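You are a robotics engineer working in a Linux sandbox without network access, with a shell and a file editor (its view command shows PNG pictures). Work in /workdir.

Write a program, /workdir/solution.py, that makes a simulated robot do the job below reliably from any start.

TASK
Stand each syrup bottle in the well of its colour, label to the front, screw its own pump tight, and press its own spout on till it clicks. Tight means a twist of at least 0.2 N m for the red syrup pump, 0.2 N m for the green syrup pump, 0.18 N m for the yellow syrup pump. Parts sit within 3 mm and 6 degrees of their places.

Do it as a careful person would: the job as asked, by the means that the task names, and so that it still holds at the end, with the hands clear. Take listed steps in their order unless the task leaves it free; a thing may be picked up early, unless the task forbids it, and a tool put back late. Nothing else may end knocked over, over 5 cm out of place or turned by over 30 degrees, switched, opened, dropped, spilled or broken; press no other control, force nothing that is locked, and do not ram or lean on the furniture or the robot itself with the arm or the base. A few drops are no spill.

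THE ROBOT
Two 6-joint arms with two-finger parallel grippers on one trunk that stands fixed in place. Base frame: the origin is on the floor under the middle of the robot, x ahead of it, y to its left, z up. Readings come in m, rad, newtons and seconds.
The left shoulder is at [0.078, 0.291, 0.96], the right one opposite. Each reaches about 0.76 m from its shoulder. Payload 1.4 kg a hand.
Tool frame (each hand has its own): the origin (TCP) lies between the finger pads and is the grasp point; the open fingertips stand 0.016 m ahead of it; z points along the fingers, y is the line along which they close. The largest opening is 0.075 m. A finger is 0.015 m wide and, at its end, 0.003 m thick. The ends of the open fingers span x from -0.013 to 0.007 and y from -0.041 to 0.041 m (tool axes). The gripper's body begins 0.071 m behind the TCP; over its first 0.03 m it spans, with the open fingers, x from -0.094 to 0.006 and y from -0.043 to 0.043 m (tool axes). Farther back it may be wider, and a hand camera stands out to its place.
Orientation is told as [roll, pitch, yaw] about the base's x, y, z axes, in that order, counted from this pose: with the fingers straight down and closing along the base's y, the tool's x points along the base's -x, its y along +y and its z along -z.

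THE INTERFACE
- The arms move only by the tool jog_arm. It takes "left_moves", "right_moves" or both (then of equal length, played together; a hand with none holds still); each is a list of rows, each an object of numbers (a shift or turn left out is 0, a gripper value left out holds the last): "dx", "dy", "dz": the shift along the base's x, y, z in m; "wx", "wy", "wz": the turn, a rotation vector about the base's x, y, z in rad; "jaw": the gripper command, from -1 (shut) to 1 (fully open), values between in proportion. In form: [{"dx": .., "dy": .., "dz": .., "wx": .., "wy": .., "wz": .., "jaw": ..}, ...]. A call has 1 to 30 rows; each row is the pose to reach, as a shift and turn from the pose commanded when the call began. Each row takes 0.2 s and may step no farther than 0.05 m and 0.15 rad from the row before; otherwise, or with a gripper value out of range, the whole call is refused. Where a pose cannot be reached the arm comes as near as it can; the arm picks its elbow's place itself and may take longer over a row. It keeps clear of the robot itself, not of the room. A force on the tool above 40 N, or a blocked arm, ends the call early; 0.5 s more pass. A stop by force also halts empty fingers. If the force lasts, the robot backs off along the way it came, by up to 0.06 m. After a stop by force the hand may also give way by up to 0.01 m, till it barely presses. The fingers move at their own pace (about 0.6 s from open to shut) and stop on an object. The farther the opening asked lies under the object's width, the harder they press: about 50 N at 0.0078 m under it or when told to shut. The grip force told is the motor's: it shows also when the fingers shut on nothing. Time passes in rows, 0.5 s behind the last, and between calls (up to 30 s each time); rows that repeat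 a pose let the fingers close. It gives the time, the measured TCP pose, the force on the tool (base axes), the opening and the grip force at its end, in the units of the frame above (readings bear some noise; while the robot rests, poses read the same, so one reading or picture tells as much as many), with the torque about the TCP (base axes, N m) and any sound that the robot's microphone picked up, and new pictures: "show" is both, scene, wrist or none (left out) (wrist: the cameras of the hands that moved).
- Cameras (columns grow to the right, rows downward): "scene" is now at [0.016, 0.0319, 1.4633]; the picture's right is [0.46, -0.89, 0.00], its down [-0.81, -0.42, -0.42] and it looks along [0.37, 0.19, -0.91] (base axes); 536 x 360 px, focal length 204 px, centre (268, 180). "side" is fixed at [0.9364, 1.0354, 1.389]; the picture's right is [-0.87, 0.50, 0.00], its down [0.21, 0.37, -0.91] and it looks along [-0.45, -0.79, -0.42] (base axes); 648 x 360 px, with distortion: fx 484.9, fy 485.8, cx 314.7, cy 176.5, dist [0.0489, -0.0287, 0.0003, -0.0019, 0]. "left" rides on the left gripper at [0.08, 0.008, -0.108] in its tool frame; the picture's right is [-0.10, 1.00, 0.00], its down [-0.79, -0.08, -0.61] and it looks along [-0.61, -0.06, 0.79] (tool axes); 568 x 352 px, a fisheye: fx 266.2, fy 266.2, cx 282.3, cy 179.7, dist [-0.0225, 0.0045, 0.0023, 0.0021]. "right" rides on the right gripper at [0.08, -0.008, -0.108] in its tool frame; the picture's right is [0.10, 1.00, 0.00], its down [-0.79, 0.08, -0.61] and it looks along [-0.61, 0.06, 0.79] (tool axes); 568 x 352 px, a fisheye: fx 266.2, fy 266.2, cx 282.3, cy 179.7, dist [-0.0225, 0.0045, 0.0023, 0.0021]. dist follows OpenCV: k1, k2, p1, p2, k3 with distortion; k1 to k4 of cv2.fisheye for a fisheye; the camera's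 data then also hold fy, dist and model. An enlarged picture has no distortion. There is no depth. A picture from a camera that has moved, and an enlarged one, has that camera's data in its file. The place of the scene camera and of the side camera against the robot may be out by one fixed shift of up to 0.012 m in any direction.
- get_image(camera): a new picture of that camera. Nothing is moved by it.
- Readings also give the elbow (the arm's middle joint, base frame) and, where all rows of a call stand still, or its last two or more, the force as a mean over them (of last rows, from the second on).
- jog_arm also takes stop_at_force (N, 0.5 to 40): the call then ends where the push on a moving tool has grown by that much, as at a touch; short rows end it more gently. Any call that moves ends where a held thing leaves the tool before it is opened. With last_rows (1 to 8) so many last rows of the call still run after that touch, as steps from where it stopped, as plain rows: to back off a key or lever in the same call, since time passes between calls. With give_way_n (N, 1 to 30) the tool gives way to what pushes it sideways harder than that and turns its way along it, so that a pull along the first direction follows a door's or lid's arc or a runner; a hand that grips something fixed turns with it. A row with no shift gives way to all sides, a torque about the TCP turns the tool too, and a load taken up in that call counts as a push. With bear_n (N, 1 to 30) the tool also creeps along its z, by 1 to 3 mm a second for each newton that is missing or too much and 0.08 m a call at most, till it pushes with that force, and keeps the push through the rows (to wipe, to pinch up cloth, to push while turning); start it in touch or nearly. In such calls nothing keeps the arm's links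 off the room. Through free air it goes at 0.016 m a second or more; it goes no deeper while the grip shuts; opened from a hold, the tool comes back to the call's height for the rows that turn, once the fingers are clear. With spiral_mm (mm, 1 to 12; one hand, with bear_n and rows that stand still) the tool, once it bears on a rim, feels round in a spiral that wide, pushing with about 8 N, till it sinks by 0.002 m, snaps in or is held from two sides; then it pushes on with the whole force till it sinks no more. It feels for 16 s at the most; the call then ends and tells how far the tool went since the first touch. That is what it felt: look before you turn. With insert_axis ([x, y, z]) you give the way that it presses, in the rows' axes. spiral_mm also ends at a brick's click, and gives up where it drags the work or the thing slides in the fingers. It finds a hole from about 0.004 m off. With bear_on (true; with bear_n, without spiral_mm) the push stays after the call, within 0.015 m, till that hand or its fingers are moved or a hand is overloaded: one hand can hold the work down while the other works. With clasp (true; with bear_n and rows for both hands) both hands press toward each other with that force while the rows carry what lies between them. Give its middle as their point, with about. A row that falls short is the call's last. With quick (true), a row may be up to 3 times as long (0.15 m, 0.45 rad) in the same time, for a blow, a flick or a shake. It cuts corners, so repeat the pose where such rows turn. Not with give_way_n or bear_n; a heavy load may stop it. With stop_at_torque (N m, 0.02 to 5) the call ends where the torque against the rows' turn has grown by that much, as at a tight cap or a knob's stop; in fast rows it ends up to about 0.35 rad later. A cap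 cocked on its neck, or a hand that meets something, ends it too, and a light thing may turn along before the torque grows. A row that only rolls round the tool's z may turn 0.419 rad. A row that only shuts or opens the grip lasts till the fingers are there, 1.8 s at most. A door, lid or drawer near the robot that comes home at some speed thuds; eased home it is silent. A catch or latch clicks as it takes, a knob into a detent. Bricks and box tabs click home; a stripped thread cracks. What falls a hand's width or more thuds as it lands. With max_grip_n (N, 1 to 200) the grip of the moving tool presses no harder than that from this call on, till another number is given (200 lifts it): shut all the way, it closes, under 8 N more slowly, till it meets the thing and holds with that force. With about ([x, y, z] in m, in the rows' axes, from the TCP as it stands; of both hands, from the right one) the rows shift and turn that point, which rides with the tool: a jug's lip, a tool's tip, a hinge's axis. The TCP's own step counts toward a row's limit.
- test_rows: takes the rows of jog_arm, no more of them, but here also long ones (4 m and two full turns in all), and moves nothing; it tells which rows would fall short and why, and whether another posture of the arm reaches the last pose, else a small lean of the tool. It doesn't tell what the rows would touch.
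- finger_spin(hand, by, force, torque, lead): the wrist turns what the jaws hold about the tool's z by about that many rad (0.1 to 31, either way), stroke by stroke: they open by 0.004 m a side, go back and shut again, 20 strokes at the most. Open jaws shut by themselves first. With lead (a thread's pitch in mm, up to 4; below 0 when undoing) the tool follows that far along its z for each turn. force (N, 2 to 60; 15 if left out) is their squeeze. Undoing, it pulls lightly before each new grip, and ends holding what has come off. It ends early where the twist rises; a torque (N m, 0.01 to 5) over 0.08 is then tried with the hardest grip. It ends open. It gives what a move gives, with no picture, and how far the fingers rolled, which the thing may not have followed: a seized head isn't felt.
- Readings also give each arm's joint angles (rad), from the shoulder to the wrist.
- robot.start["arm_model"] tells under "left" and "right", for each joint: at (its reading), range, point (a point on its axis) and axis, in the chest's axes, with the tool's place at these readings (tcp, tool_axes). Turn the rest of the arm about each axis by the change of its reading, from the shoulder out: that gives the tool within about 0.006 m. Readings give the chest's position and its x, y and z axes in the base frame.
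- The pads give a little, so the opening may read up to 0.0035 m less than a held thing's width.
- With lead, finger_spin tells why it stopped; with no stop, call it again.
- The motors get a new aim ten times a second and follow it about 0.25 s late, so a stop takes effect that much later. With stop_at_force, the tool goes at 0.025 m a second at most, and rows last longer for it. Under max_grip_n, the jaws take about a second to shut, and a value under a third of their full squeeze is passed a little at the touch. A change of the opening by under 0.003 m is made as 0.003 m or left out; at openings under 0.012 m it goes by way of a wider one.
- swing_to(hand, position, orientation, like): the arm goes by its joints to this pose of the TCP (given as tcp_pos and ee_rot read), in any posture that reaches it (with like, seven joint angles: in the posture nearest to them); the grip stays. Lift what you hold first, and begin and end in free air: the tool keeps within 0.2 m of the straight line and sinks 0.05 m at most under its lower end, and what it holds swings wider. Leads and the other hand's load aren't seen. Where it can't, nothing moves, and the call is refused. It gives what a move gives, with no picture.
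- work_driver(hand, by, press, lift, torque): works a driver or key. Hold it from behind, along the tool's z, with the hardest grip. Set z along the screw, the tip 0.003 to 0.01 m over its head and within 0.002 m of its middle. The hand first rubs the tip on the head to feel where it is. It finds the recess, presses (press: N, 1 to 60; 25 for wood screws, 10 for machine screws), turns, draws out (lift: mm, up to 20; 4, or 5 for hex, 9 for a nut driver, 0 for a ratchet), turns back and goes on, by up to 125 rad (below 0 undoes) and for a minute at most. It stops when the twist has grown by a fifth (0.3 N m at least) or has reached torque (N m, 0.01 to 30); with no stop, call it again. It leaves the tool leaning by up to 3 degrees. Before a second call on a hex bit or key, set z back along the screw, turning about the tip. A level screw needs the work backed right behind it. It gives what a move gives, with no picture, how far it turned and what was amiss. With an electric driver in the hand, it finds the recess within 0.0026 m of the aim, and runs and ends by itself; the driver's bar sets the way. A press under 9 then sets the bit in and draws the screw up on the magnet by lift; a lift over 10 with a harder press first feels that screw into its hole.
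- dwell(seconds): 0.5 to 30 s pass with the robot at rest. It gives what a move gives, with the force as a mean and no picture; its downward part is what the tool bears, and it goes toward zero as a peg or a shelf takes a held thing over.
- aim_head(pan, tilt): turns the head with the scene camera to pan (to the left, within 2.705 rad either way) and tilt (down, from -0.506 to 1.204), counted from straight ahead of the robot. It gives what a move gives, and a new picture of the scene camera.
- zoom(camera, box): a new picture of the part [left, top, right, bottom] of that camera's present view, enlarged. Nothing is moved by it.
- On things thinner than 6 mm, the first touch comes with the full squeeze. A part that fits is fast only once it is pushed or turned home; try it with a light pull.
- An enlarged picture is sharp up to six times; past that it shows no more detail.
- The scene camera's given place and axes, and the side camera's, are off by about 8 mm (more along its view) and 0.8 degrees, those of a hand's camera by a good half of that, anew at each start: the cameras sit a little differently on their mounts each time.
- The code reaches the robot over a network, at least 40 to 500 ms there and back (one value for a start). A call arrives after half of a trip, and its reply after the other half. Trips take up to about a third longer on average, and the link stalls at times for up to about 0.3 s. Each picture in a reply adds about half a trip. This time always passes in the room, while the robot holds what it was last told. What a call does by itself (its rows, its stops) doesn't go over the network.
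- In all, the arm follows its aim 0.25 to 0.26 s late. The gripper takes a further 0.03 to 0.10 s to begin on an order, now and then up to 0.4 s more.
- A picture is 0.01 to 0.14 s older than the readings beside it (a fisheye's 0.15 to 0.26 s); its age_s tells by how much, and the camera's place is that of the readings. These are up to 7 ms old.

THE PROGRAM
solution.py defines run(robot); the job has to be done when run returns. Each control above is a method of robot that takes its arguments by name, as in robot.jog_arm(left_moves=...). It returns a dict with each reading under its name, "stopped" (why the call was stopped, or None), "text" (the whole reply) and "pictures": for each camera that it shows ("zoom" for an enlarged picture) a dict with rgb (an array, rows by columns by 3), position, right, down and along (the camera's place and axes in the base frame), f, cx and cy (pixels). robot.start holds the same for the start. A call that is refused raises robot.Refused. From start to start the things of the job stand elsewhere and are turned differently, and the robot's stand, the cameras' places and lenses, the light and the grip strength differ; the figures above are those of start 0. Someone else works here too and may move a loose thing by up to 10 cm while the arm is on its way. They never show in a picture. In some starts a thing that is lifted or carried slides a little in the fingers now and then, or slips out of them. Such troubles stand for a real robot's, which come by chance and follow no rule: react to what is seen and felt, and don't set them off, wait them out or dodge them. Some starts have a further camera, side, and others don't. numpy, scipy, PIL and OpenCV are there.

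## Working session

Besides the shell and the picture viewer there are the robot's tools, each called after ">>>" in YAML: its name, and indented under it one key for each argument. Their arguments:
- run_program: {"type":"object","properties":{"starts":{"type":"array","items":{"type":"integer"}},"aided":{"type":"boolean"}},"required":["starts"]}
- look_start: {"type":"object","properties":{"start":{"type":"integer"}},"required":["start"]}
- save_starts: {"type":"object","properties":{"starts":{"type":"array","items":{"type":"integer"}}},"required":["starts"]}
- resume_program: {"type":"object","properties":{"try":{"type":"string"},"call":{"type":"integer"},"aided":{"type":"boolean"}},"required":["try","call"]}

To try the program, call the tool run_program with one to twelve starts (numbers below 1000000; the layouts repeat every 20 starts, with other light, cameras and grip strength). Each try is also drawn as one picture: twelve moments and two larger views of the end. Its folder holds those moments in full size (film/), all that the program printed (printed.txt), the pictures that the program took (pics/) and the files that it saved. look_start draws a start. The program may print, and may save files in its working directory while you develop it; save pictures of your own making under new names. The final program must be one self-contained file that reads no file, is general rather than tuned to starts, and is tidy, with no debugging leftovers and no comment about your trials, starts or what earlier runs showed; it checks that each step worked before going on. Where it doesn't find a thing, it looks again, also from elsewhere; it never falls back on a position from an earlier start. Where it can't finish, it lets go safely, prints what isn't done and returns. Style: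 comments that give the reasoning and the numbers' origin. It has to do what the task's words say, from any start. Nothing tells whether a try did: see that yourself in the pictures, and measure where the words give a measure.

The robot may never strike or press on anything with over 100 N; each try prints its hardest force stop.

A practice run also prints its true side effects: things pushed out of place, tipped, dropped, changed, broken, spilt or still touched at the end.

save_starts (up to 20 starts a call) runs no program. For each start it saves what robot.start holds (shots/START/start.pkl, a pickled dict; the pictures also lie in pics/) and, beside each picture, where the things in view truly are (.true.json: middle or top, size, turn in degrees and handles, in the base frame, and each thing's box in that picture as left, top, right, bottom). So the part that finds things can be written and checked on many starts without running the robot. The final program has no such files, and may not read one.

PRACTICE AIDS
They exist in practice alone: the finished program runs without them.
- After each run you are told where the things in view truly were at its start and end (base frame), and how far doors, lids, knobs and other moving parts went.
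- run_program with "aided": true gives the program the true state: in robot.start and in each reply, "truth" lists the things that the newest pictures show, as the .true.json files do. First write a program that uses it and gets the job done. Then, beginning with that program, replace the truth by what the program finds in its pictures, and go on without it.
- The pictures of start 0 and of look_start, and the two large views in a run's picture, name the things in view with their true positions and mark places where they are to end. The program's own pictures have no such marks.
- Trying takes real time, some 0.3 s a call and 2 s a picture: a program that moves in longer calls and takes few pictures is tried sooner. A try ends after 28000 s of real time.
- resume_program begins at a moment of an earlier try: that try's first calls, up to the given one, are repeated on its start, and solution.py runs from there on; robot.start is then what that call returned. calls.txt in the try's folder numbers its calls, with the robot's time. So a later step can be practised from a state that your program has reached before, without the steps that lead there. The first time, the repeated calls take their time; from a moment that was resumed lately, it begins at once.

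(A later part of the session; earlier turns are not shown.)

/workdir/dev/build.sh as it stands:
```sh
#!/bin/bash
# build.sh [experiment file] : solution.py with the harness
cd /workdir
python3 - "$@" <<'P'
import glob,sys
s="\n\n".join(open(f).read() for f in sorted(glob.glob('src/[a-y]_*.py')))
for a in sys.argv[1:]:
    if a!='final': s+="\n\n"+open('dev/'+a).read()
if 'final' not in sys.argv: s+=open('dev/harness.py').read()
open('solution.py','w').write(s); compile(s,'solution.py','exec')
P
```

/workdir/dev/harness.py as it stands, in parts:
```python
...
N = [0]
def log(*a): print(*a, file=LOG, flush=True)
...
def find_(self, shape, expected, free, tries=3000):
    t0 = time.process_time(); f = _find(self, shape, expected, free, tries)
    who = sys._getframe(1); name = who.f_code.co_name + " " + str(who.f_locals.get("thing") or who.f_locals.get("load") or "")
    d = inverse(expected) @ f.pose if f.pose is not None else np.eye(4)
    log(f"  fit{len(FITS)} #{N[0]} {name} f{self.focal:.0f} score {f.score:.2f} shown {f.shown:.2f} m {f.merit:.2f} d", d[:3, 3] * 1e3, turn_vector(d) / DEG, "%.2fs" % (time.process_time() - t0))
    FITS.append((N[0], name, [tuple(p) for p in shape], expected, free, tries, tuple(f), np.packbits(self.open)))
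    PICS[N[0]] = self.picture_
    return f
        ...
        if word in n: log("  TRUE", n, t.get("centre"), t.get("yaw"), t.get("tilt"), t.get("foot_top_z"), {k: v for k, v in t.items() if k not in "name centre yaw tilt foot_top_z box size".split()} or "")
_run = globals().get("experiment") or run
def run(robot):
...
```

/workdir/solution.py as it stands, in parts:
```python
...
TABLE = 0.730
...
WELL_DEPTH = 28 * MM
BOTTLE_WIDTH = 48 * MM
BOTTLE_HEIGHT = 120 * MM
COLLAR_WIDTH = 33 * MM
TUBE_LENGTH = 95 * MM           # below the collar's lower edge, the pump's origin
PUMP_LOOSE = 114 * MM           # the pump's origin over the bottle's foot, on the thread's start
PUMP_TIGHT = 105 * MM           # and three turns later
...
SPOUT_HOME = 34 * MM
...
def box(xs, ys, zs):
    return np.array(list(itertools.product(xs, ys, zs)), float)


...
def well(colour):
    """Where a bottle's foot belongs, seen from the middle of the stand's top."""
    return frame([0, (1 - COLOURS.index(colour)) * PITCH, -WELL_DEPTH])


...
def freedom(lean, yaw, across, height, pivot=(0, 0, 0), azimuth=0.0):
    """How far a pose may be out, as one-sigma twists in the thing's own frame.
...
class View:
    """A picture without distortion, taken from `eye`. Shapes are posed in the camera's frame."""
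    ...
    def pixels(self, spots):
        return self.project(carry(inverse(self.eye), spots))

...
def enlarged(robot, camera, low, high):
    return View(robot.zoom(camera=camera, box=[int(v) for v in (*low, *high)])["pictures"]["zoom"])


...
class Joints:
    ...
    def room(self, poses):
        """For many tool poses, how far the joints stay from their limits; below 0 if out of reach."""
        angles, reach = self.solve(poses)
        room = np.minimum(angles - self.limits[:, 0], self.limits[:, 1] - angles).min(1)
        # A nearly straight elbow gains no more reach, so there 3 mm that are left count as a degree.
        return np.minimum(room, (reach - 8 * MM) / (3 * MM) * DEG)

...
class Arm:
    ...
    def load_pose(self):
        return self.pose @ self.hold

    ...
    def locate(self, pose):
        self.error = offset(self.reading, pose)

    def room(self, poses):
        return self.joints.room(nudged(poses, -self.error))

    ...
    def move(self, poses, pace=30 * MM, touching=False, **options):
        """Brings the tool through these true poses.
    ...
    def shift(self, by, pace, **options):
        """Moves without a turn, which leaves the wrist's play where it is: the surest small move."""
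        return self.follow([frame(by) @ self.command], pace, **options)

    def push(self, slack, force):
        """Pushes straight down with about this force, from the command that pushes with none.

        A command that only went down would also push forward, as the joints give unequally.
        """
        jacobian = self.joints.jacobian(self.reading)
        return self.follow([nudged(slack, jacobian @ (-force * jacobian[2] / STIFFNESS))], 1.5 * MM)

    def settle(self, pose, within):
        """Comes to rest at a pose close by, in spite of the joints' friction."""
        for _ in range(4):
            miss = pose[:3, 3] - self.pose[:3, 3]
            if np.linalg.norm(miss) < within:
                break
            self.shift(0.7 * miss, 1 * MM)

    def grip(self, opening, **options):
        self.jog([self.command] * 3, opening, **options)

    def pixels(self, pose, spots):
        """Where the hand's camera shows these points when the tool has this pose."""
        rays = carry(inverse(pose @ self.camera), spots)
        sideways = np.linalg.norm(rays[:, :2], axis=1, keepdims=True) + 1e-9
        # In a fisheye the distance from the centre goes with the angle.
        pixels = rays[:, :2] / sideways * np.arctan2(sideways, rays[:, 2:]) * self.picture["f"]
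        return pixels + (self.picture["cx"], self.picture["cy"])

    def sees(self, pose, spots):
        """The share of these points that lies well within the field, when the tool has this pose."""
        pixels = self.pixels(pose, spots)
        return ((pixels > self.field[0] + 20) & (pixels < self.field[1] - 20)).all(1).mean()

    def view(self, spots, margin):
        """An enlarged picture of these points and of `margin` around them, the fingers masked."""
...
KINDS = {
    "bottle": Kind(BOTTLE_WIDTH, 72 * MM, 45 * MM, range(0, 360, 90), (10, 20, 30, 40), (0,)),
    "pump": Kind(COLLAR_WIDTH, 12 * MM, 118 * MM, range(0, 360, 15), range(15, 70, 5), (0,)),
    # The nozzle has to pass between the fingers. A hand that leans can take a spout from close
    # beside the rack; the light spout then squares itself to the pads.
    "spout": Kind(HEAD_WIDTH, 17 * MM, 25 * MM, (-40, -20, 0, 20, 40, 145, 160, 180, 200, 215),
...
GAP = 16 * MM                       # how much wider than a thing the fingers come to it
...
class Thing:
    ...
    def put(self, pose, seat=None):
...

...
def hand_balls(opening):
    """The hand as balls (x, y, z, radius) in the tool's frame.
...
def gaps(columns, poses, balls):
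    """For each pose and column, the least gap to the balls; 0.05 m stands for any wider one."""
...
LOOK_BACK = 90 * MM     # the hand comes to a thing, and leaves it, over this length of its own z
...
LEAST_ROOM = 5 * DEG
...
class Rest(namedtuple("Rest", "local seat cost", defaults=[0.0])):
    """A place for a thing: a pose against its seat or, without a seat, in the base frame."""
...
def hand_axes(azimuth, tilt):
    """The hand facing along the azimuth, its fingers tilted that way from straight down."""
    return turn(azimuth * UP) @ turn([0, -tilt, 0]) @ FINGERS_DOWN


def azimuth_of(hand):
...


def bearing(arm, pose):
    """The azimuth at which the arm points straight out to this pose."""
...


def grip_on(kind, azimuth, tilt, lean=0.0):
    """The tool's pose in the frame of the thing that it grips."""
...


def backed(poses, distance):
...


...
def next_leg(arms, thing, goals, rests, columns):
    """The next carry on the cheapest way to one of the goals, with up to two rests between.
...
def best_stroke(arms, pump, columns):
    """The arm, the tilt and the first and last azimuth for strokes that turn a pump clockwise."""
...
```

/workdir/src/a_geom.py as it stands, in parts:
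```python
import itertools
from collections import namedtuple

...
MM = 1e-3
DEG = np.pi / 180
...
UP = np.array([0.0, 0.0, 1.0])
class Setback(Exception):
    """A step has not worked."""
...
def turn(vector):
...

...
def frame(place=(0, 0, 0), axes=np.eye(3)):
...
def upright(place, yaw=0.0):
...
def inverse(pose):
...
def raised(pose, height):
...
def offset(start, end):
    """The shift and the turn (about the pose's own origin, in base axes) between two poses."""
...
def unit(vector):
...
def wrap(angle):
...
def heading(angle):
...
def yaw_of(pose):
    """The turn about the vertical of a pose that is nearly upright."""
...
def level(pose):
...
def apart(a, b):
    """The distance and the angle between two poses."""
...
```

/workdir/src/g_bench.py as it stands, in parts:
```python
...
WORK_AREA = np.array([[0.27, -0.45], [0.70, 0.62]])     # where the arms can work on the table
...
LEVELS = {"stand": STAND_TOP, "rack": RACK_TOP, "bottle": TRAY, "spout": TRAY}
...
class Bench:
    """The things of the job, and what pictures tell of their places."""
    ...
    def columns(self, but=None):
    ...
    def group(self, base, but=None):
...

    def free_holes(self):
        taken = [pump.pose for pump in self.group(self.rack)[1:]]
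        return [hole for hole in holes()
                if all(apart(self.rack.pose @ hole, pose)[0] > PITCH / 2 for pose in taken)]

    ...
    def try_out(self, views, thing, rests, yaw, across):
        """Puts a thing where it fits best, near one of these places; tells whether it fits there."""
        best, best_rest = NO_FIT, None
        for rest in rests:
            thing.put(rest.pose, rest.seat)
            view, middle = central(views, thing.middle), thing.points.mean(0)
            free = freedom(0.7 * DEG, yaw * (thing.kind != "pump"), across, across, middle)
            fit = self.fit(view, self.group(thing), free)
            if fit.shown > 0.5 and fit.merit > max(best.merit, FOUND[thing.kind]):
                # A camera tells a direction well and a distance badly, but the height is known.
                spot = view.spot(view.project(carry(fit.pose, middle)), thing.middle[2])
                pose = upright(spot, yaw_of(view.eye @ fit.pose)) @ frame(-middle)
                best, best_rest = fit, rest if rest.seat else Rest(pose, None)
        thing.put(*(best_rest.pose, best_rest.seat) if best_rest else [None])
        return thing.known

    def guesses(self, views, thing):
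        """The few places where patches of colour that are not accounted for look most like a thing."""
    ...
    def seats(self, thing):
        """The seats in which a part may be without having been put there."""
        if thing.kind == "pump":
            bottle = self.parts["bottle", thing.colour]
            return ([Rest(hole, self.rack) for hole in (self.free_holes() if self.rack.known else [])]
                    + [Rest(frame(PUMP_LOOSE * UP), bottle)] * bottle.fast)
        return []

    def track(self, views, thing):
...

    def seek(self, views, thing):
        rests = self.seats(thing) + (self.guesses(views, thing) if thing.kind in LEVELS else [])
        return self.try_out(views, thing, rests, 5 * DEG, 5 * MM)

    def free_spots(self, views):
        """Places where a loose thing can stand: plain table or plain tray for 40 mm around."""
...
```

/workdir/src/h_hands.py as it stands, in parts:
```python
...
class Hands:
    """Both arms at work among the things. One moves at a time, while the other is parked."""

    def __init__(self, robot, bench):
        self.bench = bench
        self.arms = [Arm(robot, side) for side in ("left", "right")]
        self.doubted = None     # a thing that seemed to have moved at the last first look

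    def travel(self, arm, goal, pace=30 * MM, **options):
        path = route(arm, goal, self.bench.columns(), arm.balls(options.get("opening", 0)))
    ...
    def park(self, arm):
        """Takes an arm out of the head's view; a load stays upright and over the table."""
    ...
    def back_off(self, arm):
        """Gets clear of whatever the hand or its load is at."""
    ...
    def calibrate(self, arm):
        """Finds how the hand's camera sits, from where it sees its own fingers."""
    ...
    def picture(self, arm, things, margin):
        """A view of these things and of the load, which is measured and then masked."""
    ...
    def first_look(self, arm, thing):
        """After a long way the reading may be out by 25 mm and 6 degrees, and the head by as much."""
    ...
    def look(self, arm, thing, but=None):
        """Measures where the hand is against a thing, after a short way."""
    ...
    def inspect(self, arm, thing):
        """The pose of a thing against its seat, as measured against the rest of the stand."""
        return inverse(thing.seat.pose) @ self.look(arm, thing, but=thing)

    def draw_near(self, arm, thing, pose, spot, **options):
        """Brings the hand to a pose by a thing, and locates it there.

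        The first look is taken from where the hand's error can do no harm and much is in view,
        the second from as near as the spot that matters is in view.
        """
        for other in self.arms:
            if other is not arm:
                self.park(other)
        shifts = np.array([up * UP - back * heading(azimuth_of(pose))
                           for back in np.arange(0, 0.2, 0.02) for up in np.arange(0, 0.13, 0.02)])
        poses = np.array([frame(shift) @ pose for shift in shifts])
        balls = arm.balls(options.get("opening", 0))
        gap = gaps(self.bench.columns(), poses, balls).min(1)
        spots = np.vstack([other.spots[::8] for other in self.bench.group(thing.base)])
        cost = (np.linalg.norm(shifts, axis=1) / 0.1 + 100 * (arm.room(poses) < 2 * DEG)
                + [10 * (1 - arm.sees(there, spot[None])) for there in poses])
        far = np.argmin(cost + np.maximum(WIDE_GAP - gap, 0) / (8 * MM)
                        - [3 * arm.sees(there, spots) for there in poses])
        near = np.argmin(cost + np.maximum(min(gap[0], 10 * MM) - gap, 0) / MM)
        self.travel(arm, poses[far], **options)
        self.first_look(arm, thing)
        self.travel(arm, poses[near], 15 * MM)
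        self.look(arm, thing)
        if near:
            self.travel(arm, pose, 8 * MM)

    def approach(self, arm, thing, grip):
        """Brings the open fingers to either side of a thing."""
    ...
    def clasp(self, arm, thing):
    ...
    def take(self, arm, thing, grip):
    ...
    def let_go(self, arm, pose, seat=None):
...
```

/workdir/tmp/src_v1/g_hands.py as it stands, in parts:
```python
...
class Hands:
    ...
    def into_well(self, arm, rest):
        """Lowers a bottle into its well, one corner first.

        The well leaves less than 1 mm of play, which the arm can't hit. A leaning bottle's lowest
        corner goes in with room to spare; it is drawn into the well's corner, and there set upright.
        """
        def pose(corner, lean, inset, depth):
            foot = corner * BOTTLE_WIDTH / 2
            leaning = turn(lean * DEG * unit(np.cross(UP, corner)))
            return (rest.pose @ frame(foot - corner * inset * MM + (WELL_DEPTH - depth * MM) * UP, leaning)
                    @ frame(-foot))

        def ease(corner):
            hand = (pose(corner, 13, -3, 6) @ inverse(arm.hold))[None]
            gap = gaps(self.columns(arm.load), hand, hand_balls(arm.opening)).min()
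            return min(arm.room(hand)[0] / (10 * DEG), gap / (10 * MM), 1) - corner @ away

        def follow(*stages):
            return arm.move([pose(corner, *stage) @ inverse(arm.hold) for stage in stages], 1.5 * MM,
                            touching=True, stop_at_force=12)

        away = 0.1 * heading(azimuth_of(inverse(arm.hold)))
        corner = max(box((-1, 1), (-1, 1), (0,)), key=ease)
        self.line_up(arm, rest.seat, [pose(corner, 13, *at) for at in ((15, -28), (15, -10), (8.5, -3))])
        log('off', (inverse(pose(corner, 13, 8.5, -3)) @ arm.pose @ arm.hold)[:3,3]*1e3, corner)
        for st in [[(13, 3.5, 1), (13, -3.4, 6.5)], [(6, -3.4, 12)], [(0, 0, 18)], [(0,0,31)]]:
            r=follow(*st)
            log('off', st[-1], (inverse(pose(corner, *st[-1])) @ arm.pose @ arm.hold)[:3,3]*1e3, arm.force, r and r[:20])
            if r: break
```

```bash
cd /workdir; python3 - <<'P'
s=open('src/h_hands.py').read()
s=s.replace('''        """The pose of a thing against its seat, as measured against the rest of the stand."""
        return inverse(thing.seat.pose) @ self.look(arm, thing, but=thing)
''','''        """Measures how a thing sits in its seat, against the rest of the stand."""
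        seen = self.look(arm, thing, but=thing)
        hand = inverse(thing.pose) @ arm.pose
        thing.put(level(seen), thing.seat)
        arm.locate(thing.pose @ hand)
''')
s=s.replace('''        for other in self.arms:
            if other is not arm:
                self.park(other)
        shifts''','''        shifts''')
s=s.replace('''    """Both arms at work among the things. One moves at a time, while the other is parked."""''','''    """Both arms at work among the things. One works at a time, while the other is parked."""''')
open('src/h_hands.py','w').write(s)
P
cat > src/i_skills.py <<'P'
# ---------------------------------------------------------------- putting things in their places

# The pumps need 0.2 N m, the joints' friction may add 0.15 to the reading, and at about 0.9
# the stand begins to turn on the table.
TWIST = 0.55


def set_down(hands, arm, rest):
    """Stands the load on the table or a tray, whose height it finds by touch."""
    stand = hands.bench.stand
    hover = raised(rest.pose, 40 * MM) @ inverse(arm.hold)
    hands.travel(arm, backed(hover, LOOK_BACK / 2))
    if arm.sees(arm.pose, stand.spots) > 0.4:
        hands.first_look(arm, stand)
    else:
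        hands.picture(arm, [], 18 * MM)
    hands.travel(arm, raised(rest.pose, 25 * MM) @ inverse(arm.hold), 10 * MM)
    # Friction in the joints may feign one touch, but not two at the same height.
    for _ in range(6):
        height = arm.load_pose[2, 3]
        if not arm.shift((rest.pose[2, 3] - 30 * MM - height) * UP, 1.5 * MM, stop_at_force=6):
            break
        if height - arm.load_pose[2, 3] < 1.5 * MM:
            place = [*arm.load_pose[:2, 3], rest.pose[2, 3]]
            return hands.let_go(arm, upright(place, yaw_of(arm.load_pose)))
    raise Setback(f"{arm.load} finds nothing to stand on")


def into_well(hands, arm, rest):
    """Lowers a bottle into its well, one corner first.

    The well leaves less than 1 mm of play, which the arm can't hit. A leaning bottle's lowest
    corner goes in with room to spare; it is drawn into the well's corner, and there set upright.
    """
    bottle, stand = arm.load, rest.seat

    def hand(corner, lean, inset, depth):
        """The lowest corner lies `inset` mm inside the well's corner and `depth` mm under its rim."""
        foot = corner * BOTTLE_WIDTH / 2
        leaning = turn(lean * DEG * unit(np.cross(UP, corner)))
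        return (rest.pose @ frame(foot - corner * inset * MM + (WELL_DEPTH - depth * MM) * UP, leaning)
                @ frame(-foot) @ inverse(arm.hold))

    def ease(corner):
        poses = np.array([hand(corner, 13, -3, 6), hand(corner, 13, 15, -28)])
        gap = gaps(hands.bench.columns(), poses, hand_balls(arm.opening)).min()
        # A corner on the camera's side keeps the hand's tilt from growing.
        return (min(arm.room(poses).min() / (10 * DEG), gap / (10 * MM), 1)
                - 0.1 * corner @ heading(azimuth_of(inverse(arm.hold))))

    corner = max(box((-1, 1), (-1, 1), (0,)), key=ease)
    hands.draw_near(arm, stand, hand(corner, 13, 15, -28), raised(rest.pose, WELL_DEPTH)[:3, 3])
    for station in ((13, 15, -10), (13, 8.5, -3)):
        arm.move([hand(corner, *station)], 3 * MM)
        hands.look(arm, stand)
    bottle.seat = stand
    for stages in ([(13, 3.5, 1), (13, -3.4, 6.5)], [(6, -3.4, 12)], [(0, 0, 18)], [(0, 0, 33)]):
        if arm.move([hand(corner, *stage) for stage in stages], 1.5 * MM, True, stop_at_force=12):
            break
    hands.look(arm, stand)
    distance, angle = apart(arm.load_pose, rest.pose)
    if distance > 4 * MM or angle > 5 * DEG:
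        raise Setback(f"{bottle} has caught on its well")
    hands.let_go(arm, rest.pose, stand)
    hands.inspect(arm, bottle)
    if apart(bottle.pose, rest.pose)[0] > 3 * MM:
        raise Setback(f"{bottle} does not stand on the floor of its well")
    bottle.put(rest.pose, stand)
    bottle.fast = True


def into_hole(hands, arm, rest):
    """Threads a pump's tube into a bottle or the rack, and lets the collar come to rest."""
    pump, seat = arm.load, rest.seat
    mouth = BOTTLE_HEIGHT - PUMP_LOOSE if seat.kind == "bottle" else 0

    def hand(height):
        return raised(rest.pose, height) @ inverse(arm.hold)

    spot = raised(rest.pose, mouth)[:3, 3]
    hands.draw_near(arm, seat, hand(mouth + TUBE_LENGTH + 22 * MM), spot)
    arm.move([hand(mouth + TUBE_LENGTH + 8 * MM)], 3 * MM)
    if arm.sees(arm.pose, spot[None]):
        hands.look(arm, seat)
    arm.settle(hand(mouth + TUBE_LENGTH + 8 * MM), 2 * MM)
    pump.seat = seat
    # The pump's thick body enters from 30 mm on, and the collar goes over the neck from 6 mm on.
    for height in (65 * MM, 35 * MM, 14 * MM, 9 * MM):
        if arm.move([hand(height)], 5 * MM, stop_at_force=8):
            raise Setback(f"{pump} has met something on its way into {seat}")
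        hands.look(arm, seat)
    arm.settle(hand(9 * MM), 1.2 * MM)
    arm.shift(-13 * MM * UP, 1 * MM, stop_at_force=8)
    hands.look(arm, seat)
    if apart(arm.load_pose, rest.pose)[0] > 6 * MM:
        raise Setback(f"{pump} has caught on {seat}")
    hands.let_go(arm, rest.pose, seat)


def tighten(hands, pump):
    """Screws a pump down stroke by stroke, until it is low enough and bears the twist."""
    arm, tilt, first, last = best_stroke(hands.arms, pump, hands.bench.columns(pump))

    def hand(azimuth, down=0.0):
        return frame(pump.pose[:3, 3] - down * UP) @ grip_on("pump", azimuth, tilt)

    def now():
        return first + wrap(azimuth_of(arm.pose) - first)

    def sweep(end, step, down=0.0, **options):
        azimuths = np.linspace(now(), end, int(abs(end - now()) / step) + 2)[1:]
        return arm.move([hand(azimuth, down) for azimuth in azimuths], 25 * MM, **options)

    def regrip(azimuth):
        arm.grip(COLLAR_WIDTH + GAP)
        sweep(azimuth, 7 * DEG)
        hands.inspect(arm, pump)
        arm.settle(hand(azimuth), 1.5 * MM)

    def twist_home():
        """Each 1.5 degrees past the thread's end wind the soft wrist up by about 0.18 N m."""
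        for azimuth in np.arange(now(), last - 3 * DEG, -1.5 * DEG)[1:12]:
            arm.move([hand(azimuth, 1.5 * MM)], touching=True)
            if arm.torque[2] > TWIST:
                return True
        return False

    hands.approach(arm, pump, inverse(pump.pose) @ hand(first))
    # The thread takes three turns, and up to one more to catch.
    for stroke in range(int(5 * 2 * np.pi / (first - last))):
        hands.clasp(arm, pump)
        # A light push keeps the collar on the thread, which sinks by 0.7 mm a stroke at most.
        bears = sweep(last, 3.2 * DEG, 1.5 * MM, touching=True, stop_at_torque=0.25) and twist_home()
        regrip(first)
        if bears and pump.local[2, 3] < PUMP_TIGHT + 2 * MM:
            pump.local[:3, 3], pump.fast = PUMP_TIGHT * UP, True
            return hands.back_off(arm)
        if bears:
            # Stiff while still high, it is cross-threaded: turned back, it can catch anew.
            for _ in range(stroke + 2):
                regrip(last)
                hands.clasp(arm, pump)
                sweep(first, 3.2 * DEG, touching=True)
            raise Setback(f"{pump} has jammed on its thread")
    raise Setback(f"{pump} does not come tight")


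def onto_stem(hands, arm, rest):
    """Sets a spout on its stem and presses it home. It finds the stem from 1.5 mm off at most."""
    spout, pump = arm.load, rest.seat

    def hand(height):
        return raised(rest.pose, height) @ inverse(arm.hold)

    def lower(height, pace):
        arm.shift(raised(rest.pose, height)[:3, 3] - arm.load_pose[:3, 3], pace)

    def miss():
        return offset(rest.pose, arm.load_pose)

    hands.draw_near(arm, pump, hand(40 * MM), rest.pose[:3, 3])
    spout.seat = pump
    for _ in range(6):
        arm.move([hand(28 * MM)], 3 * MM)
        hands.look(arm, pump)
        # The stem's tip stands 9.7 mm over the spout's place.
        for height in (19 * MM, 12.5 * MM):
            lower(height, 2 * MM)
            hands.look(arm, pump)
        if np.linalg.norm(miss()[3:]) > 3 * DEG:
            continue
        lower(5 * MM, 1 * MM)
        arm.push(arm.command, 8)
        hands.look(arm, pump)
        if miss()[2] < 4 * MM:
            break
    else:
        raise Setback(f"{spout} does not find its stem")
    slack, arm.sounds = arm.slack, []
    for force in range(10, 31, 4):
        arm.push(slack, force)
        if "snap" in arm.sounds or arm.force[2] > 33:
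            break
    clicked = "snap" in arm.sounds
    # Without some push left, the hand would spring back and lift the bottle by the spout.
    arm.push(slack, 4)
    if not clicked:
        raise Setback(f"{spout} does not click")
    hands.let_go(arm, rest.pose, pump)
    spout.fast = True
    hands.inspect(arm, spout)
    distance, angle = apart(spout.pose, rest.pose)
    if distance > 3 * MM or angle > 6 * DEG:
        print(f"{spout} has clicked, but seems {distance / MM:.0f} mm and {angle / DEG:.0f} degrees off")
P
cat > src/j_job.py <<'P'
# ---------------------------------------------------------------- the job

MOST_SETBACKS = 7       # for one part


class Job:
    def __init__(self, robot):
        self.robot, self.bench = robot, Bench()
        self.hands = Hands(robot, self.bench)
        self.wide = None        # the head's whole view
        self.views = None       # its enlargements, as last taken with both hands empty
        self.lost = None

    def holder(self):
        return next((arm for arm in self.hands.arms if arm.load), None)

    def seat_of(self, part):
        under = {"pump": "bottle", "spout": "pump"}.get(part.kind)
        return self.bench.parts[under, part.colour] if under else self.bench.stand

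    def head_views(self):
        """Three overlapping enlargements of the work area."""
        views = []
        for y in np.linspace(*WORK_AREA[:, 1], 5)[1:4]:
            corners = self.wide.pixels(box(WORK_AREA[:, 0], (y - 0.16, y + 0.16), (TABLE, TABLE + 0.14)))
            views.append(enlarged(self.robot, "scene", np.maximum(corners.min(0), 0),
                                  np.minimum(corners.max(0), self.wide.size)))
        return views

    def survey(self):
        """Finds every loose thing anew, as someone may have moved it."""
        bench = self.bench
        for arm in self.hands.arms:
            self.hands.park(arm)
        views = self.head_views()
        if self.holder():
            loose = [bench.stand]       # the waiting arm hides much of the rest
        else:
            loose, self.views = [thing for thing in bench.things if not thing.seat], views
        last = {thing: [Rest(thing.pose, None)] for thing in loose if thing.known}
        for thing in last:
            if thing is self.lost or not bench.track(views, thing):
                thing.put(None)
        self.lost = None
        for thing in loose:
            if not thing.known and not bench.seek(views, thing, last.get(thing, [])):
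                if thing is bench.rack and thing in last:
                    thing.put(last[thing][0].pose)      # once empty, it has no colour to go by
                elif not self.holder():
                    self.look_around(thing)
        if bench.extent is None:
            bench.extent = cv2.convexHull(np.float32([s[:2] for t in bench.standing for s in t.spots]))

    def look_around(self, thing):
        """Looks for a thing with a hand's camera, from high above and from several sides."""
        bench, hands = self.bench, self.hands
        kin = [other.middle for other in bench.standing if other.kind == thing.kind and not other.seat]
        middles = [np.array([0.47, y, TABLE]) for y in (0.35, 0.1, -0.15)]
        middles.sort(key=lambda middle: min([np.linalg.norm(middle - spot) for spot in kin], default=0))
        for middle, aside in itertools.product(middles, np.radians([-100, 100, 0])):
            arm = min(hands.arms, key=lambda arm: np.linalg.norm(arm.base - middle))
            azimuth = bearing(arm, frame(middle)) + aside
            pose = frame(middle + 0.24 * UP - 0.17 * heading(azimuth), hand_axes(azimuth, 5 * DEG))
            if arm.room(pose[None])[0] < LEAST_ROOM:
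                continue
            hands.travel(arm, pose)
            guides = [other for other in bench.standing if not other.seat and other.kind != "spout"
                      and arm.sees(pose, other.spots) > 0.7]
            if guides:
                hands.doubted = max(guides, key=lambda other: arm.sees(pose, other.spots))
                with contextlib.suppress(Lost):
                    hands.first_look(arm, hands.doubted)
            found = bench.seek([arm.view(middle + box((-0.13, 0.13), (-0.13, 0.13), (0, 0.12)), 0)], thing)
            hands.park(arm)
            if found:
                return

    def goals(self, part):
        seat = self.seat_of(part)
        if part.kind == "bottle":
            return [Rest(well(part.colour), seat)]
        if part.kind == "pump":
            return [Rest(upright(PUMP_LOOSE * UP, yaw * DEG), seat) for yaw in range(0, 360, 15)]
        # The card shows the nozzles to the front.
        return [Rest(upright(SPOUT_HOME * UP, yaw_of(inverse(seat.pose) @ self.bench.stand.pose)), seat)]

    def rests(self, part):
        if part.kind == "pump":
            places, step = [Rest(hole, self.bench.rack) for hole in self.bench.free_holes(part)], 15
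        else:
            places, step = self.bench.free_spots(self.views), 30
        return [place._replace(local=place.local @ upright((0, 0, 0), yaw * DEG))
                for place in places for yaw in range(0, 360, step)]

    def carry(self, part, goals, rests):
        """Takes a part, unless it is held already, and puts it in the next place on its way."""
        def plan():
            return next_leg(self.hands.arms, part, goals, rests, self.bench.columns(part))

        leg = plan()
        if not leg.arm.load:
            part.failed_ways.append(leg.way)
            self.hands.take(leg.arm, part, leg.grip)
            part.failed_ways.pop()
            leg = plan()
        if not leg.rest.seat:
            set_down(self.hands, leg.arm, leg.rest)
        else:
            {"bottle": into_well, "pump": into_hole, "spout": onto_stem}[part.kind](
                self.hands, leg.arm, leg.rest)

    def advance(self, part, setbacks):
        self.survey()
        if not self.bench.stand.known or not (part.known or self.holder()):
            raise Setback(f"{part if self.bench.stand.known else self.bench.stand} is not to be seen")
        if part.kind == "pump" and part.known and part.seat is self.seat_of(part):
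            tighten(self.hands, part)
        elif self.holder() and setbacks % 3 == 0:
            self.carry(part, self.rests(part), [])      # to take it afresh
        else:
            self.carry(part, self.goals(part), self.rests(part))

    def recover(self, setback):
        print(setback)
        self.lost = setback.thing.base if isinstance(setback, Lost) else None
        for arm in self.hands.arms:
            with contextlib.suppress(Setback):
                self.hands.back_off(arm)

    def put_away(self):
        """Sets down what is held, if it can be done."""
        for _ in range(3):
            if self.holder():
                try:
                    self.carry(self.holder().load, self.rests(self.holder().load), [])
                except Setback as setback:
                    self.recover(setback)

    def stage(self, kind):
        """Puts all parts of one kind in place, the far ones first, so as not to reach over any."""
        setbacks = {part: 0 for part in self.bench.things
                    if part.kind == kind and (kind == "bottle" or self.seat_of(part).fast)}

        def turn_of(part):
            stand = self.bench.stand
            far = 0 if not stand.known else np.linalg.norm(
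                (stand.pose @ well(part.colour))[:2, 3] - (0, -0.3 if kind == "pump" else 0))
            return not any(arm.load is part for arm in self.hands.arms), setbacks[part] // 2, -far

        # Each part takes up to four steps that work.
        for _ in range(len(setbacks) * (MOST_SETBACKS + 6)):
            waiting = [part for part in setbacks if not part.fast and setbacks[part] < MOST_SETBACKS]
            if not waiting:
                break
            part = min(waiting, key=turn_of)
            try:
                self.advance(part, setbacks[part])
            except Setback as setback:
                setbacks[part] += 1
                self.recover(setback)
                if setbacks[part] == MOST_SETBACKS:
                    self.put_away()

    def do(self):
        for arm in self.hands.arms:
            self.hands.calibrate(arm)
            self.hands.park(arm)
        self.wide = View(self.robot.aim_head(pan=0.2, tilt=1.0)["pictures"]["scene"])
        self.survey()
        for kind in KINDS:
            self.stage(kind)

    def finish(self):
        self.put_away()
        for arm in self.hands.arms:
            with contextlib.suppress(Setback):
                self.hands.back_off(arm)
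                self.hands.park(arm)
        undone = [str(part) for part in self.bench.parts.values() if not part.fast]
        print("Not in place: " + ", ".join(undone) if undone else "All three bottles are done.")


def run(robot):
    job = Job(robot)
    try:
        job.do()
    except (Setback, robot.Refused) as trouble:
        print(trouble)
    job.finish()
P
python3 - <<'P'
s=open('/workdir/src/a_geom.py').read()
s=s.replace("import itertools\n","import contextlib\nimport itertools\n",1)
open('/workdir/src/a_geom.py','w').write(s)
s=open('/workdir/src/g_bench.py').read()
s=s.replace('''    def free_holes(self):
        taken = [pump.pose for pump in self.group(self.rack)[1:]]''','''    def free_holes(self, pump):
        taken = [other.pose for other in self.group(self.rack, pump)[1:]]''')
s=s.replace("self.free_holes() if","self.free_holes(thing) if")
s=s.replace('''    def seek(self, views, thing):
        rests = self.seats(thing) + (self.guesses(views, thing) if thing.kind in LEVELS else [])
''','''    def seek(self, views, thing, rests=()):
        rests = [*rests, *self.seats(thing), *(self.guesses(views, thing) if thing.kind in LEVELS else [])]
''')
s=s.replace("free = freedom(0.7 * DEG, yaw","free = freedom(1 * DEG, yaw")
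open('/workdir/src/g_bench.py','w').write(s)
# harness: richer logs
s=open('/workdir/dev/harness.py').read()
s=s.replace('''name = who.f_code.co_name + " " + str(who.f_locals.get("thing") or who.f_locals.get("load") or "")''','''name = (who.f_back.f_back.f_code.co_name if who.f_code.co_name == "fit" else who.f_code.co_name) + " " + str(who.f_locals.get("thing") or who.f_locals.get("load") or "")''')
s=s.replace("d = inverse(expected) @ f.pose if f.pose is not None else np.eye(4)","c = frame(np.vstack([p.points for p in shape if p.paint != 'cover']).mean(0)); d = inverse(expected @ c) @ f.pose @ c if f.pose is not None else np.eye(4)")
s=s.replace('_run = globals()','''_print = print
def print(*a, **k):
    _print(*a, **k)
    if "file" not in k: log("SAID", *a)
def traced(name, text):
    f = globals()[name]
    def g(*a, **k):
        log("STEP", name, f"#{N[0]}", text(*a)); return f(*a, **k)
    globals()[name] = g
def grip_text(arm, hand): return f"{arm.side} az {azimuth_of(hand) / DEG:.0f} tilt {np.arccos(min(1, -hand[2, 2])) / DEG:.0f}"
if "tighten" in globals():
    for n in ("set_down", "into_well", "into_hole", "onto_stem"):
        traced(n, lambda h, arm, rest: f"{arm.load} to {rest.seat} {rest.pose[:3, 3] * 1e3} " + grip_text(arm, rest.pose @ inverse(arm.hold)))
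    traced("tighten", lambda h, p: str(p))
    _take, _inspect, _look = Hands.take, Hands.inspect, Hands.look
    def take_(s, arm, thing, grip):
        log("STEP take", f"#{N[0]}", thing, thing.pose[:3, 3] * 1e3, grip_text(arm, thing.pose @ grip)); return _take(s, arm, thing, grip)
    def inspect_(s, arm, thing):
        _inspect(s, arm, thing); log("SEEN", thing, thing.local[:3, 3] * 1e3, "yaw %.1f" % (yaw_of(inverse(s.bench.stand.pose) @ thing.pose) / DEG))
    def look_(s, arm, thing, but=None):
        r = _look(s, arm, thing, but); L = sys._getframe(1).f_locals
        if arm.load and "rest" in L:
            o = offset(L["rest"].pose, arm.load_pose); log("OFF", arm.load, o[:3] * 1e3, o[3:] / DEG, "F", arm.force)
        return r
    Hands.take, Hands.inspect, Hands.look = take_, inspect_, look_
_run = globals()''')
open('/workdir/dev/harness.py','w').write(s)
P
dev/build.sh; python3 -m pyflakes solution.py 2>&1 | head
```

```text
python3.13: No module named pyflakes
```

```bash
cd /workdir; ls; wc -l src/*.py dev/harness.py; cat dev/build.sh; ls runs | tail -5
```

```text
dev
pics
runs
shots
solution.py
src
start0
tmp
  118 src/a_geom.py
  172 src/b_shapes.py
  258 src/c_vision.py
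  219 src/d_arm.py
  113 src/e_things.py
  161 src/f_plan.py
  133 src/g_bench.py
  196 src/h_hands.py
  194 src/i_skills.py
  189 src/j_job.py
   81 dev/harness.py
 1834 total
#!/bin/bash
# build.sh [experiment file] : solution.py with the harness
cd /workdir
python3 - "$@" <<'P'
import glob,sys
s="\n\n".join(open(f).read() for f in sorted(glob.glob('src/[a-y]_*.py')))
for a in sys.argv[1:]:
    if a!='final': s+="\n\n"+open('dev/'+a).read()
if 'final' not in sys.argv: s+=open('dev/harness.py').read()
open('solution.py','w').write(s); compile(s,'solution.py','exec')
P
032_start25
032_start26
032_start27
032_start28
032_start29
```

```bash
cd /workdir; cat src/a_geom.py src/b_shapes.py
```

```text
import contextlib
import itertools
from collections import namedtuple

import cv2
import numpy as np
from scipy.spatial.transform import Rotation

MM = 1e-3
DEG = np.pi / 180
COLOURS = ("red", "green", "yellow")
UP = np.array([0.0, 0.0, 1.0])


class Setback(Exception):
    """A step has not worked."""


# ---------------------------------------------------------------- poses (4 x 4 matrices)

def turn(vector):
    return Rotation.from_rotvec(vector).as_matrix()


def turn_vector(matrix):
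    return Rotation.from_matrix(matrix[:3, :3]).as_rotvec()


def squared(axes):
    """The rotation that is nearest to these rounded axes."""
    left, _, right = np.linalg.svd(axes)
    return left @ right


def frame(place=(0, 0, 0), axes=np.eye(3)):
    pose = np.eye(4)
    pose[:3, :3], pose[:3, 3] = axes, place
    return pose


def upright(place, yaw=0.0):
    return frame(place, turn(yaw * UP))


def inverse(pose):
    return frame(-pose[:3, :3].T @ pose[:3, 3], pose[:3, :3].T)


def carry(pose, points):
    return np.asarray(points) @ pose[:3, :3].T + pose[:3, 3]


def each(matrices, vectors):
    return (matrices @ vectors[..., None])[..., 0]


def raised(pose, height):
    return frame(height * UP) @ pose


def offset(start, end):
    """The shift and the turn (about the pose's own origin, in base axes) between two poses."""
    return np.r_[end[:3, 3] - start[:3, 3], turn_vector(end[:3, :3] @ start[:3, :3].T)]


def nudged(poses, by):
    poses = poses.copy()
    poses[..., :3, 3] += by[:3]
    poses[..., :3, :3] = turn(by[3:]) @ poses[..., :3, :3]
    return poses


def between(path, shift, angle):
    """Poses along a path, without its first, no farther apart than this shift and angle."""
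    poses = []
    for start, end in zip(path, path[1:]):
        steps = max(1, int(np.ceil(max(np.divide(apart(start, end), (shift, angle))))))
        poses += [nudged(start, offset(start, end) * (k + 1) / steps) for k in range(steps)]
    return poses


def unit(vector):
    return vector / np.linalg.norm(vector, axis=-1, keepdims=True)


def wrap(angle):
    return (angle + np.pi) % (2 * np.pi) - np.pi


def heading(angle):
    return np.array([np.cos(angle), np.sin(angle), 0.0])


def yaw_of(pose):
    """The turn about the vertical of a pose that is nearly upright."""
    return np.arctan2(pose[1, 0] - pose[0, 1], pose[0, 0] + pose[1, 1])


def level(pose):
    return upright(pose[:3, 3], yaw_of(pose))


def swing(start, end):
    """The smallest rotation that takes one direction to another."""
    axis = np.cross(unit(start), unit(end))
    size = np.linalg.norm(axis)
    return turn(axis * np.arctan2(size, unit(start) @ unit(end)) / max(size, 1e-12))


def lean_of(pose):
    return np.arccos(np.clip(pose[2, 2], -1, 1))


def apart(a, b):
    """The distance and the angle between two poses."""
    return np.linalg.norm(a[:3, 3] - b[:3, 3]), np.linalg.norm(turn_vector(inverse(a) @ b))


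# ---------------------------------------------------------------- the things' shapes
#
# A shape is a list of convex pieces, each a cloud of points with a paint. All sizes are in mm,
# measured in enlarged pictures. A thing's z is up and its x points from its front to its back.
# A piece hides the outline of the pieces of its own and of lower layers. One with a `facing`
# is flat and shows from that side only. A "cover" only hides. Two paints are mere lines, which
# hide nothing: "edge" stands for any contrast at all, and "rim" for a thin bright line.

Piece = namedtuple("Piece", "points paint layer facing")
LINES = ("edge", "rim")

TABLE = 0.730
TRAY = TABLE + 4 * MM           # a tray's floor
STAND_TOP = TABLE + 37 * MM
RACK_TOP = TABLE + 103 * MM
PITCH = 85 * MM                 # of the wells, and of the rack's holes
WELL_DEPTH = 28 * MM
BOTTLE_WIDTH = 48 * MM
BOTTLE_HEIGHT = 120 * MM
COLLAR_WIDTH = 33 * MM
TUBE_LENGTH = 95 * MM           # below the collar's lower edge, the pump's origin
PUMP_LOOSE = 114 * MM           # the pump's origin over the bottle's foot, on the thread's start
PUMP_TIGHT = 105 * MM           # and three turns later
STEM_TIP = 43.7 * MM            # over the pump's origin
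SPOUT_HOME = 34 * MM
HEAD_WIDTH = 28 * MM


def piece(points, paint, layer=0, facing=None):
    return Piece(np.array(points, float) * MM, paint, layer, facing)


def ring(radius, z, square=0.0):
    """A circle, or with `square` a square of that half-width whose corners have that radius."""
    angles = (np.arange(48) + 0.5) * np.pi / 24
    around = np.c_[np.cos(angles), np.sin(angles)]
    return np.c_[around * radius + np.sign(around) * max(square - radius, 0), np.full(48, z)]


def drum(radius, low, high):
    return np.vstack([ring(radius, low), ring(radius, high)])


def rod(start, end, radius):
    circle = ring(radius, 0) @ swing(UP, np.subtract(end, start)).T
    return np.vstack([circle + start, circle + end])


def box(xs, ys, zs):
    return np.array(list(itertools.product(xs, ys, zs)), float)


def placed(shape, pose, paint=None, rise=0):
    """A shape as a part of a larger one."""
    return [Piece(carry(pose, p.points), paint or p.paint, p.layer + rise,
                  None if p.facing is None else pose[:3, :3] @ p.facing) for p in shape]


def well(colour):
    """Where a bottle's foot belongs, seen from the middle of the stand's top."""
    return frame([0, (1 - COLOURS.index(colour)) * PITCH, -WELL_DEPTH])


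def holes():
    """Where pumps hang, seen from the middle of the rack's top."""
    return [frame([k * PITCH, 0, 0]) for k in (-1, 0, 1)]


def stand_shape():
    shape = [piece(box((-40.9, 40.9), (-123.9, 123.9), (-27.5, 0)), "wood"),
             piece(box((-40.9, 40.9), (-123.9, 123.9), (0,)), "edge", 1)]
    for colour in COLOURS:
        y = well(colour)[1, 3] / MM
        shape += [piece(box((-24.85, 24.85), (y - 24.85, y + 24.85), (0,)), "edge", 2),
                  piece(box((-39, -29), (y - 27, y + 27), (0.4,)), colour, 2),
                  piece(box((-41.4,), (y - 26.8, y + 26.8), (-22.6, -5)), colour, 2, (-1, 0, 0))]
    return shape


def bottle_shape(colour, whole=True):
    """The bottle, or the part that shows above a well."""
    low = 1 if whole else WELL_DEPTH / MM
    shape = [piece(np.vstack([ring(7.3, low, 24.05), ring(7.3, 88, 24.05), ring(13, 103)]), "glass"),
             piece(drum(13, 103, 120), "glass"),
             piece(ring(12, 120), "rim", 1),
             piece(box((-24.2,), (-16.9, 16.9), (38.3, 81.8)), colour, 2, (-1, 0, 0))]
    if whole:
        shape.append(piece(ring(7.3, -0.3, 22.8), "rim", 1))
    return shape


def pump_shape(colour, whole=True):
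    """The pump, or the part that shows above the rack or a bottle."""
    shape = [piece(drum(16.6, 0, 18.05), colour, 1),
             piece(drum(9.1, 18, 24.05), colour, 1),
             piece(ring(16.6, 18.05), "edge", 2),
             piece(drum(6.5, 24, 34.05), "white", 2),
             piece(np.vstack([drum(4, 34, 42), ring(2.8, 43.7)]), "white", 2)]
    if whole:
        shape += [piece(drum(3, -95, -24), "white"),
                  piece(np.vstack([drum(7, -17, 0), ring(3, -24)]), "cover")]
    return shape


def spout_shape(colour):
    return [piece(drum(7.9, 0, 10.8), colour),
            piece(np.vstack([drum(13.95, 10.8, 19.9), ring(12, 21.9)]), colour),
            piece(ring(12, 21.9), "edge", 1),
            piece(rod((-12, 0, 15.95), (-35.3, 0, 15.2), 3.8), colour),
            piece(rod((-35.3, 0, 15.5), (-40.1, 0, 8.9), 3.7), colour)]


def rack_shape():
    shape = [piece(box((-118, 118), (-22, 22), (-6.3, 0)), "white", 1),
             piece(box((-118, 118), (-22, 22), (0,)), "edge", 2)]
    shape += [piece(carry(hole, ring(8.5, 0) * MM) / MM, "edge", 2) for hole in holes()]
    return shape + [piece(box((118 * end, 112 * end), (-22, 22), (-99, -6.3)), "white")
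                    for end in (-1, 1)]


def finger_shape(opening):
    """Both fingers in the tool's frame: the thin end, and the wedge behind it."""
    shape = []
    for side in (-1, 1):
        def cut(z, back, inner, outer):
            return box((back, 5), side * (opening / MM / 2 + np.array([inner, outer])), (z,))
        knee = cut(-11, -31, 1, 7.7)
        shape += [piece(np.vstack([cut(16, -6, 0.1, 2.8), cut(2, -18.5, 0.1, 4), knee]), "black"),
                  piece(np.vstack([knee, cut(-50, -63, 2.9, 23.8)]), "black")]
    return shape


def outline(shape, eye, step):
    """Points on the shape's edges as they show from `eye`, about `step` apart.

    Gives the points, their tangents and their paints. A convex piece's edge is the hull of its
    picture; that is taken through a lens aimed at the shape, so that no point lies behind it.
    """
    lens = swing(UP, unit(np.vstack([p.points for p in shape]) - eye).mean(0))

    def flat(points):
        rays = (points - eye) @ lens
        return rays[:, :2] / np.maximum(rays[:, 2:], 1e-3)

    loops = []
    for p in shape:
        if p.facing is None or unit(eye - p.points.mean(0)) @ p.facing > 0.15:
            hull = cv2.convexHull(np.float32(flat(p.points) * 1e3), returnPoints=False)[:, 0]
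            loop = p.points[np.r_[hull, hull[0]]]
            corners = flat(loop)
            outward = unit(np.diff(corners, axis=0) @ [[0, -1], [1, 0]] + 1e-12)
            loops.append((p, loop, outward, (outward * corners[1:]).sum(1)))
    points, tangents, paints = [np.zeros((0, 3))], [np.zeros((0, 3))], []
    for p, loop, _, _ in loops:
        if p.paint == "cover":
            continue
        run = np.r_[0, np.cumsum(np.linalg.norm(np.diff(loop, axis=0), axis=1))]
        stops = np.arange(step / 2, run[-1], step)
        side = np.searchsorted(run, stops) - 1
        along = unit(loop[side + 1] - loop[side])
        spots = loop[side] + along * (stops - run[side])[:, None]
        seen = np.ones(len(spots), bool)
        margin = 0.5 * MM / np.linalg.norm(spots.mean(0) - eye)
        for other, _, outward, reach in loops:
            if other is not p and other.layer >= p.layer and other.paint not in LINES:
                seen &= (flat(spots) @ outward.T - reach).max(1) > margin
        points.append(spots[seen])
        tangents.append(along[seen])
        paints += [p.paint] * seen.sum()
    return np.vstack(points), np.vstack(tangents), np.array(paints)
```

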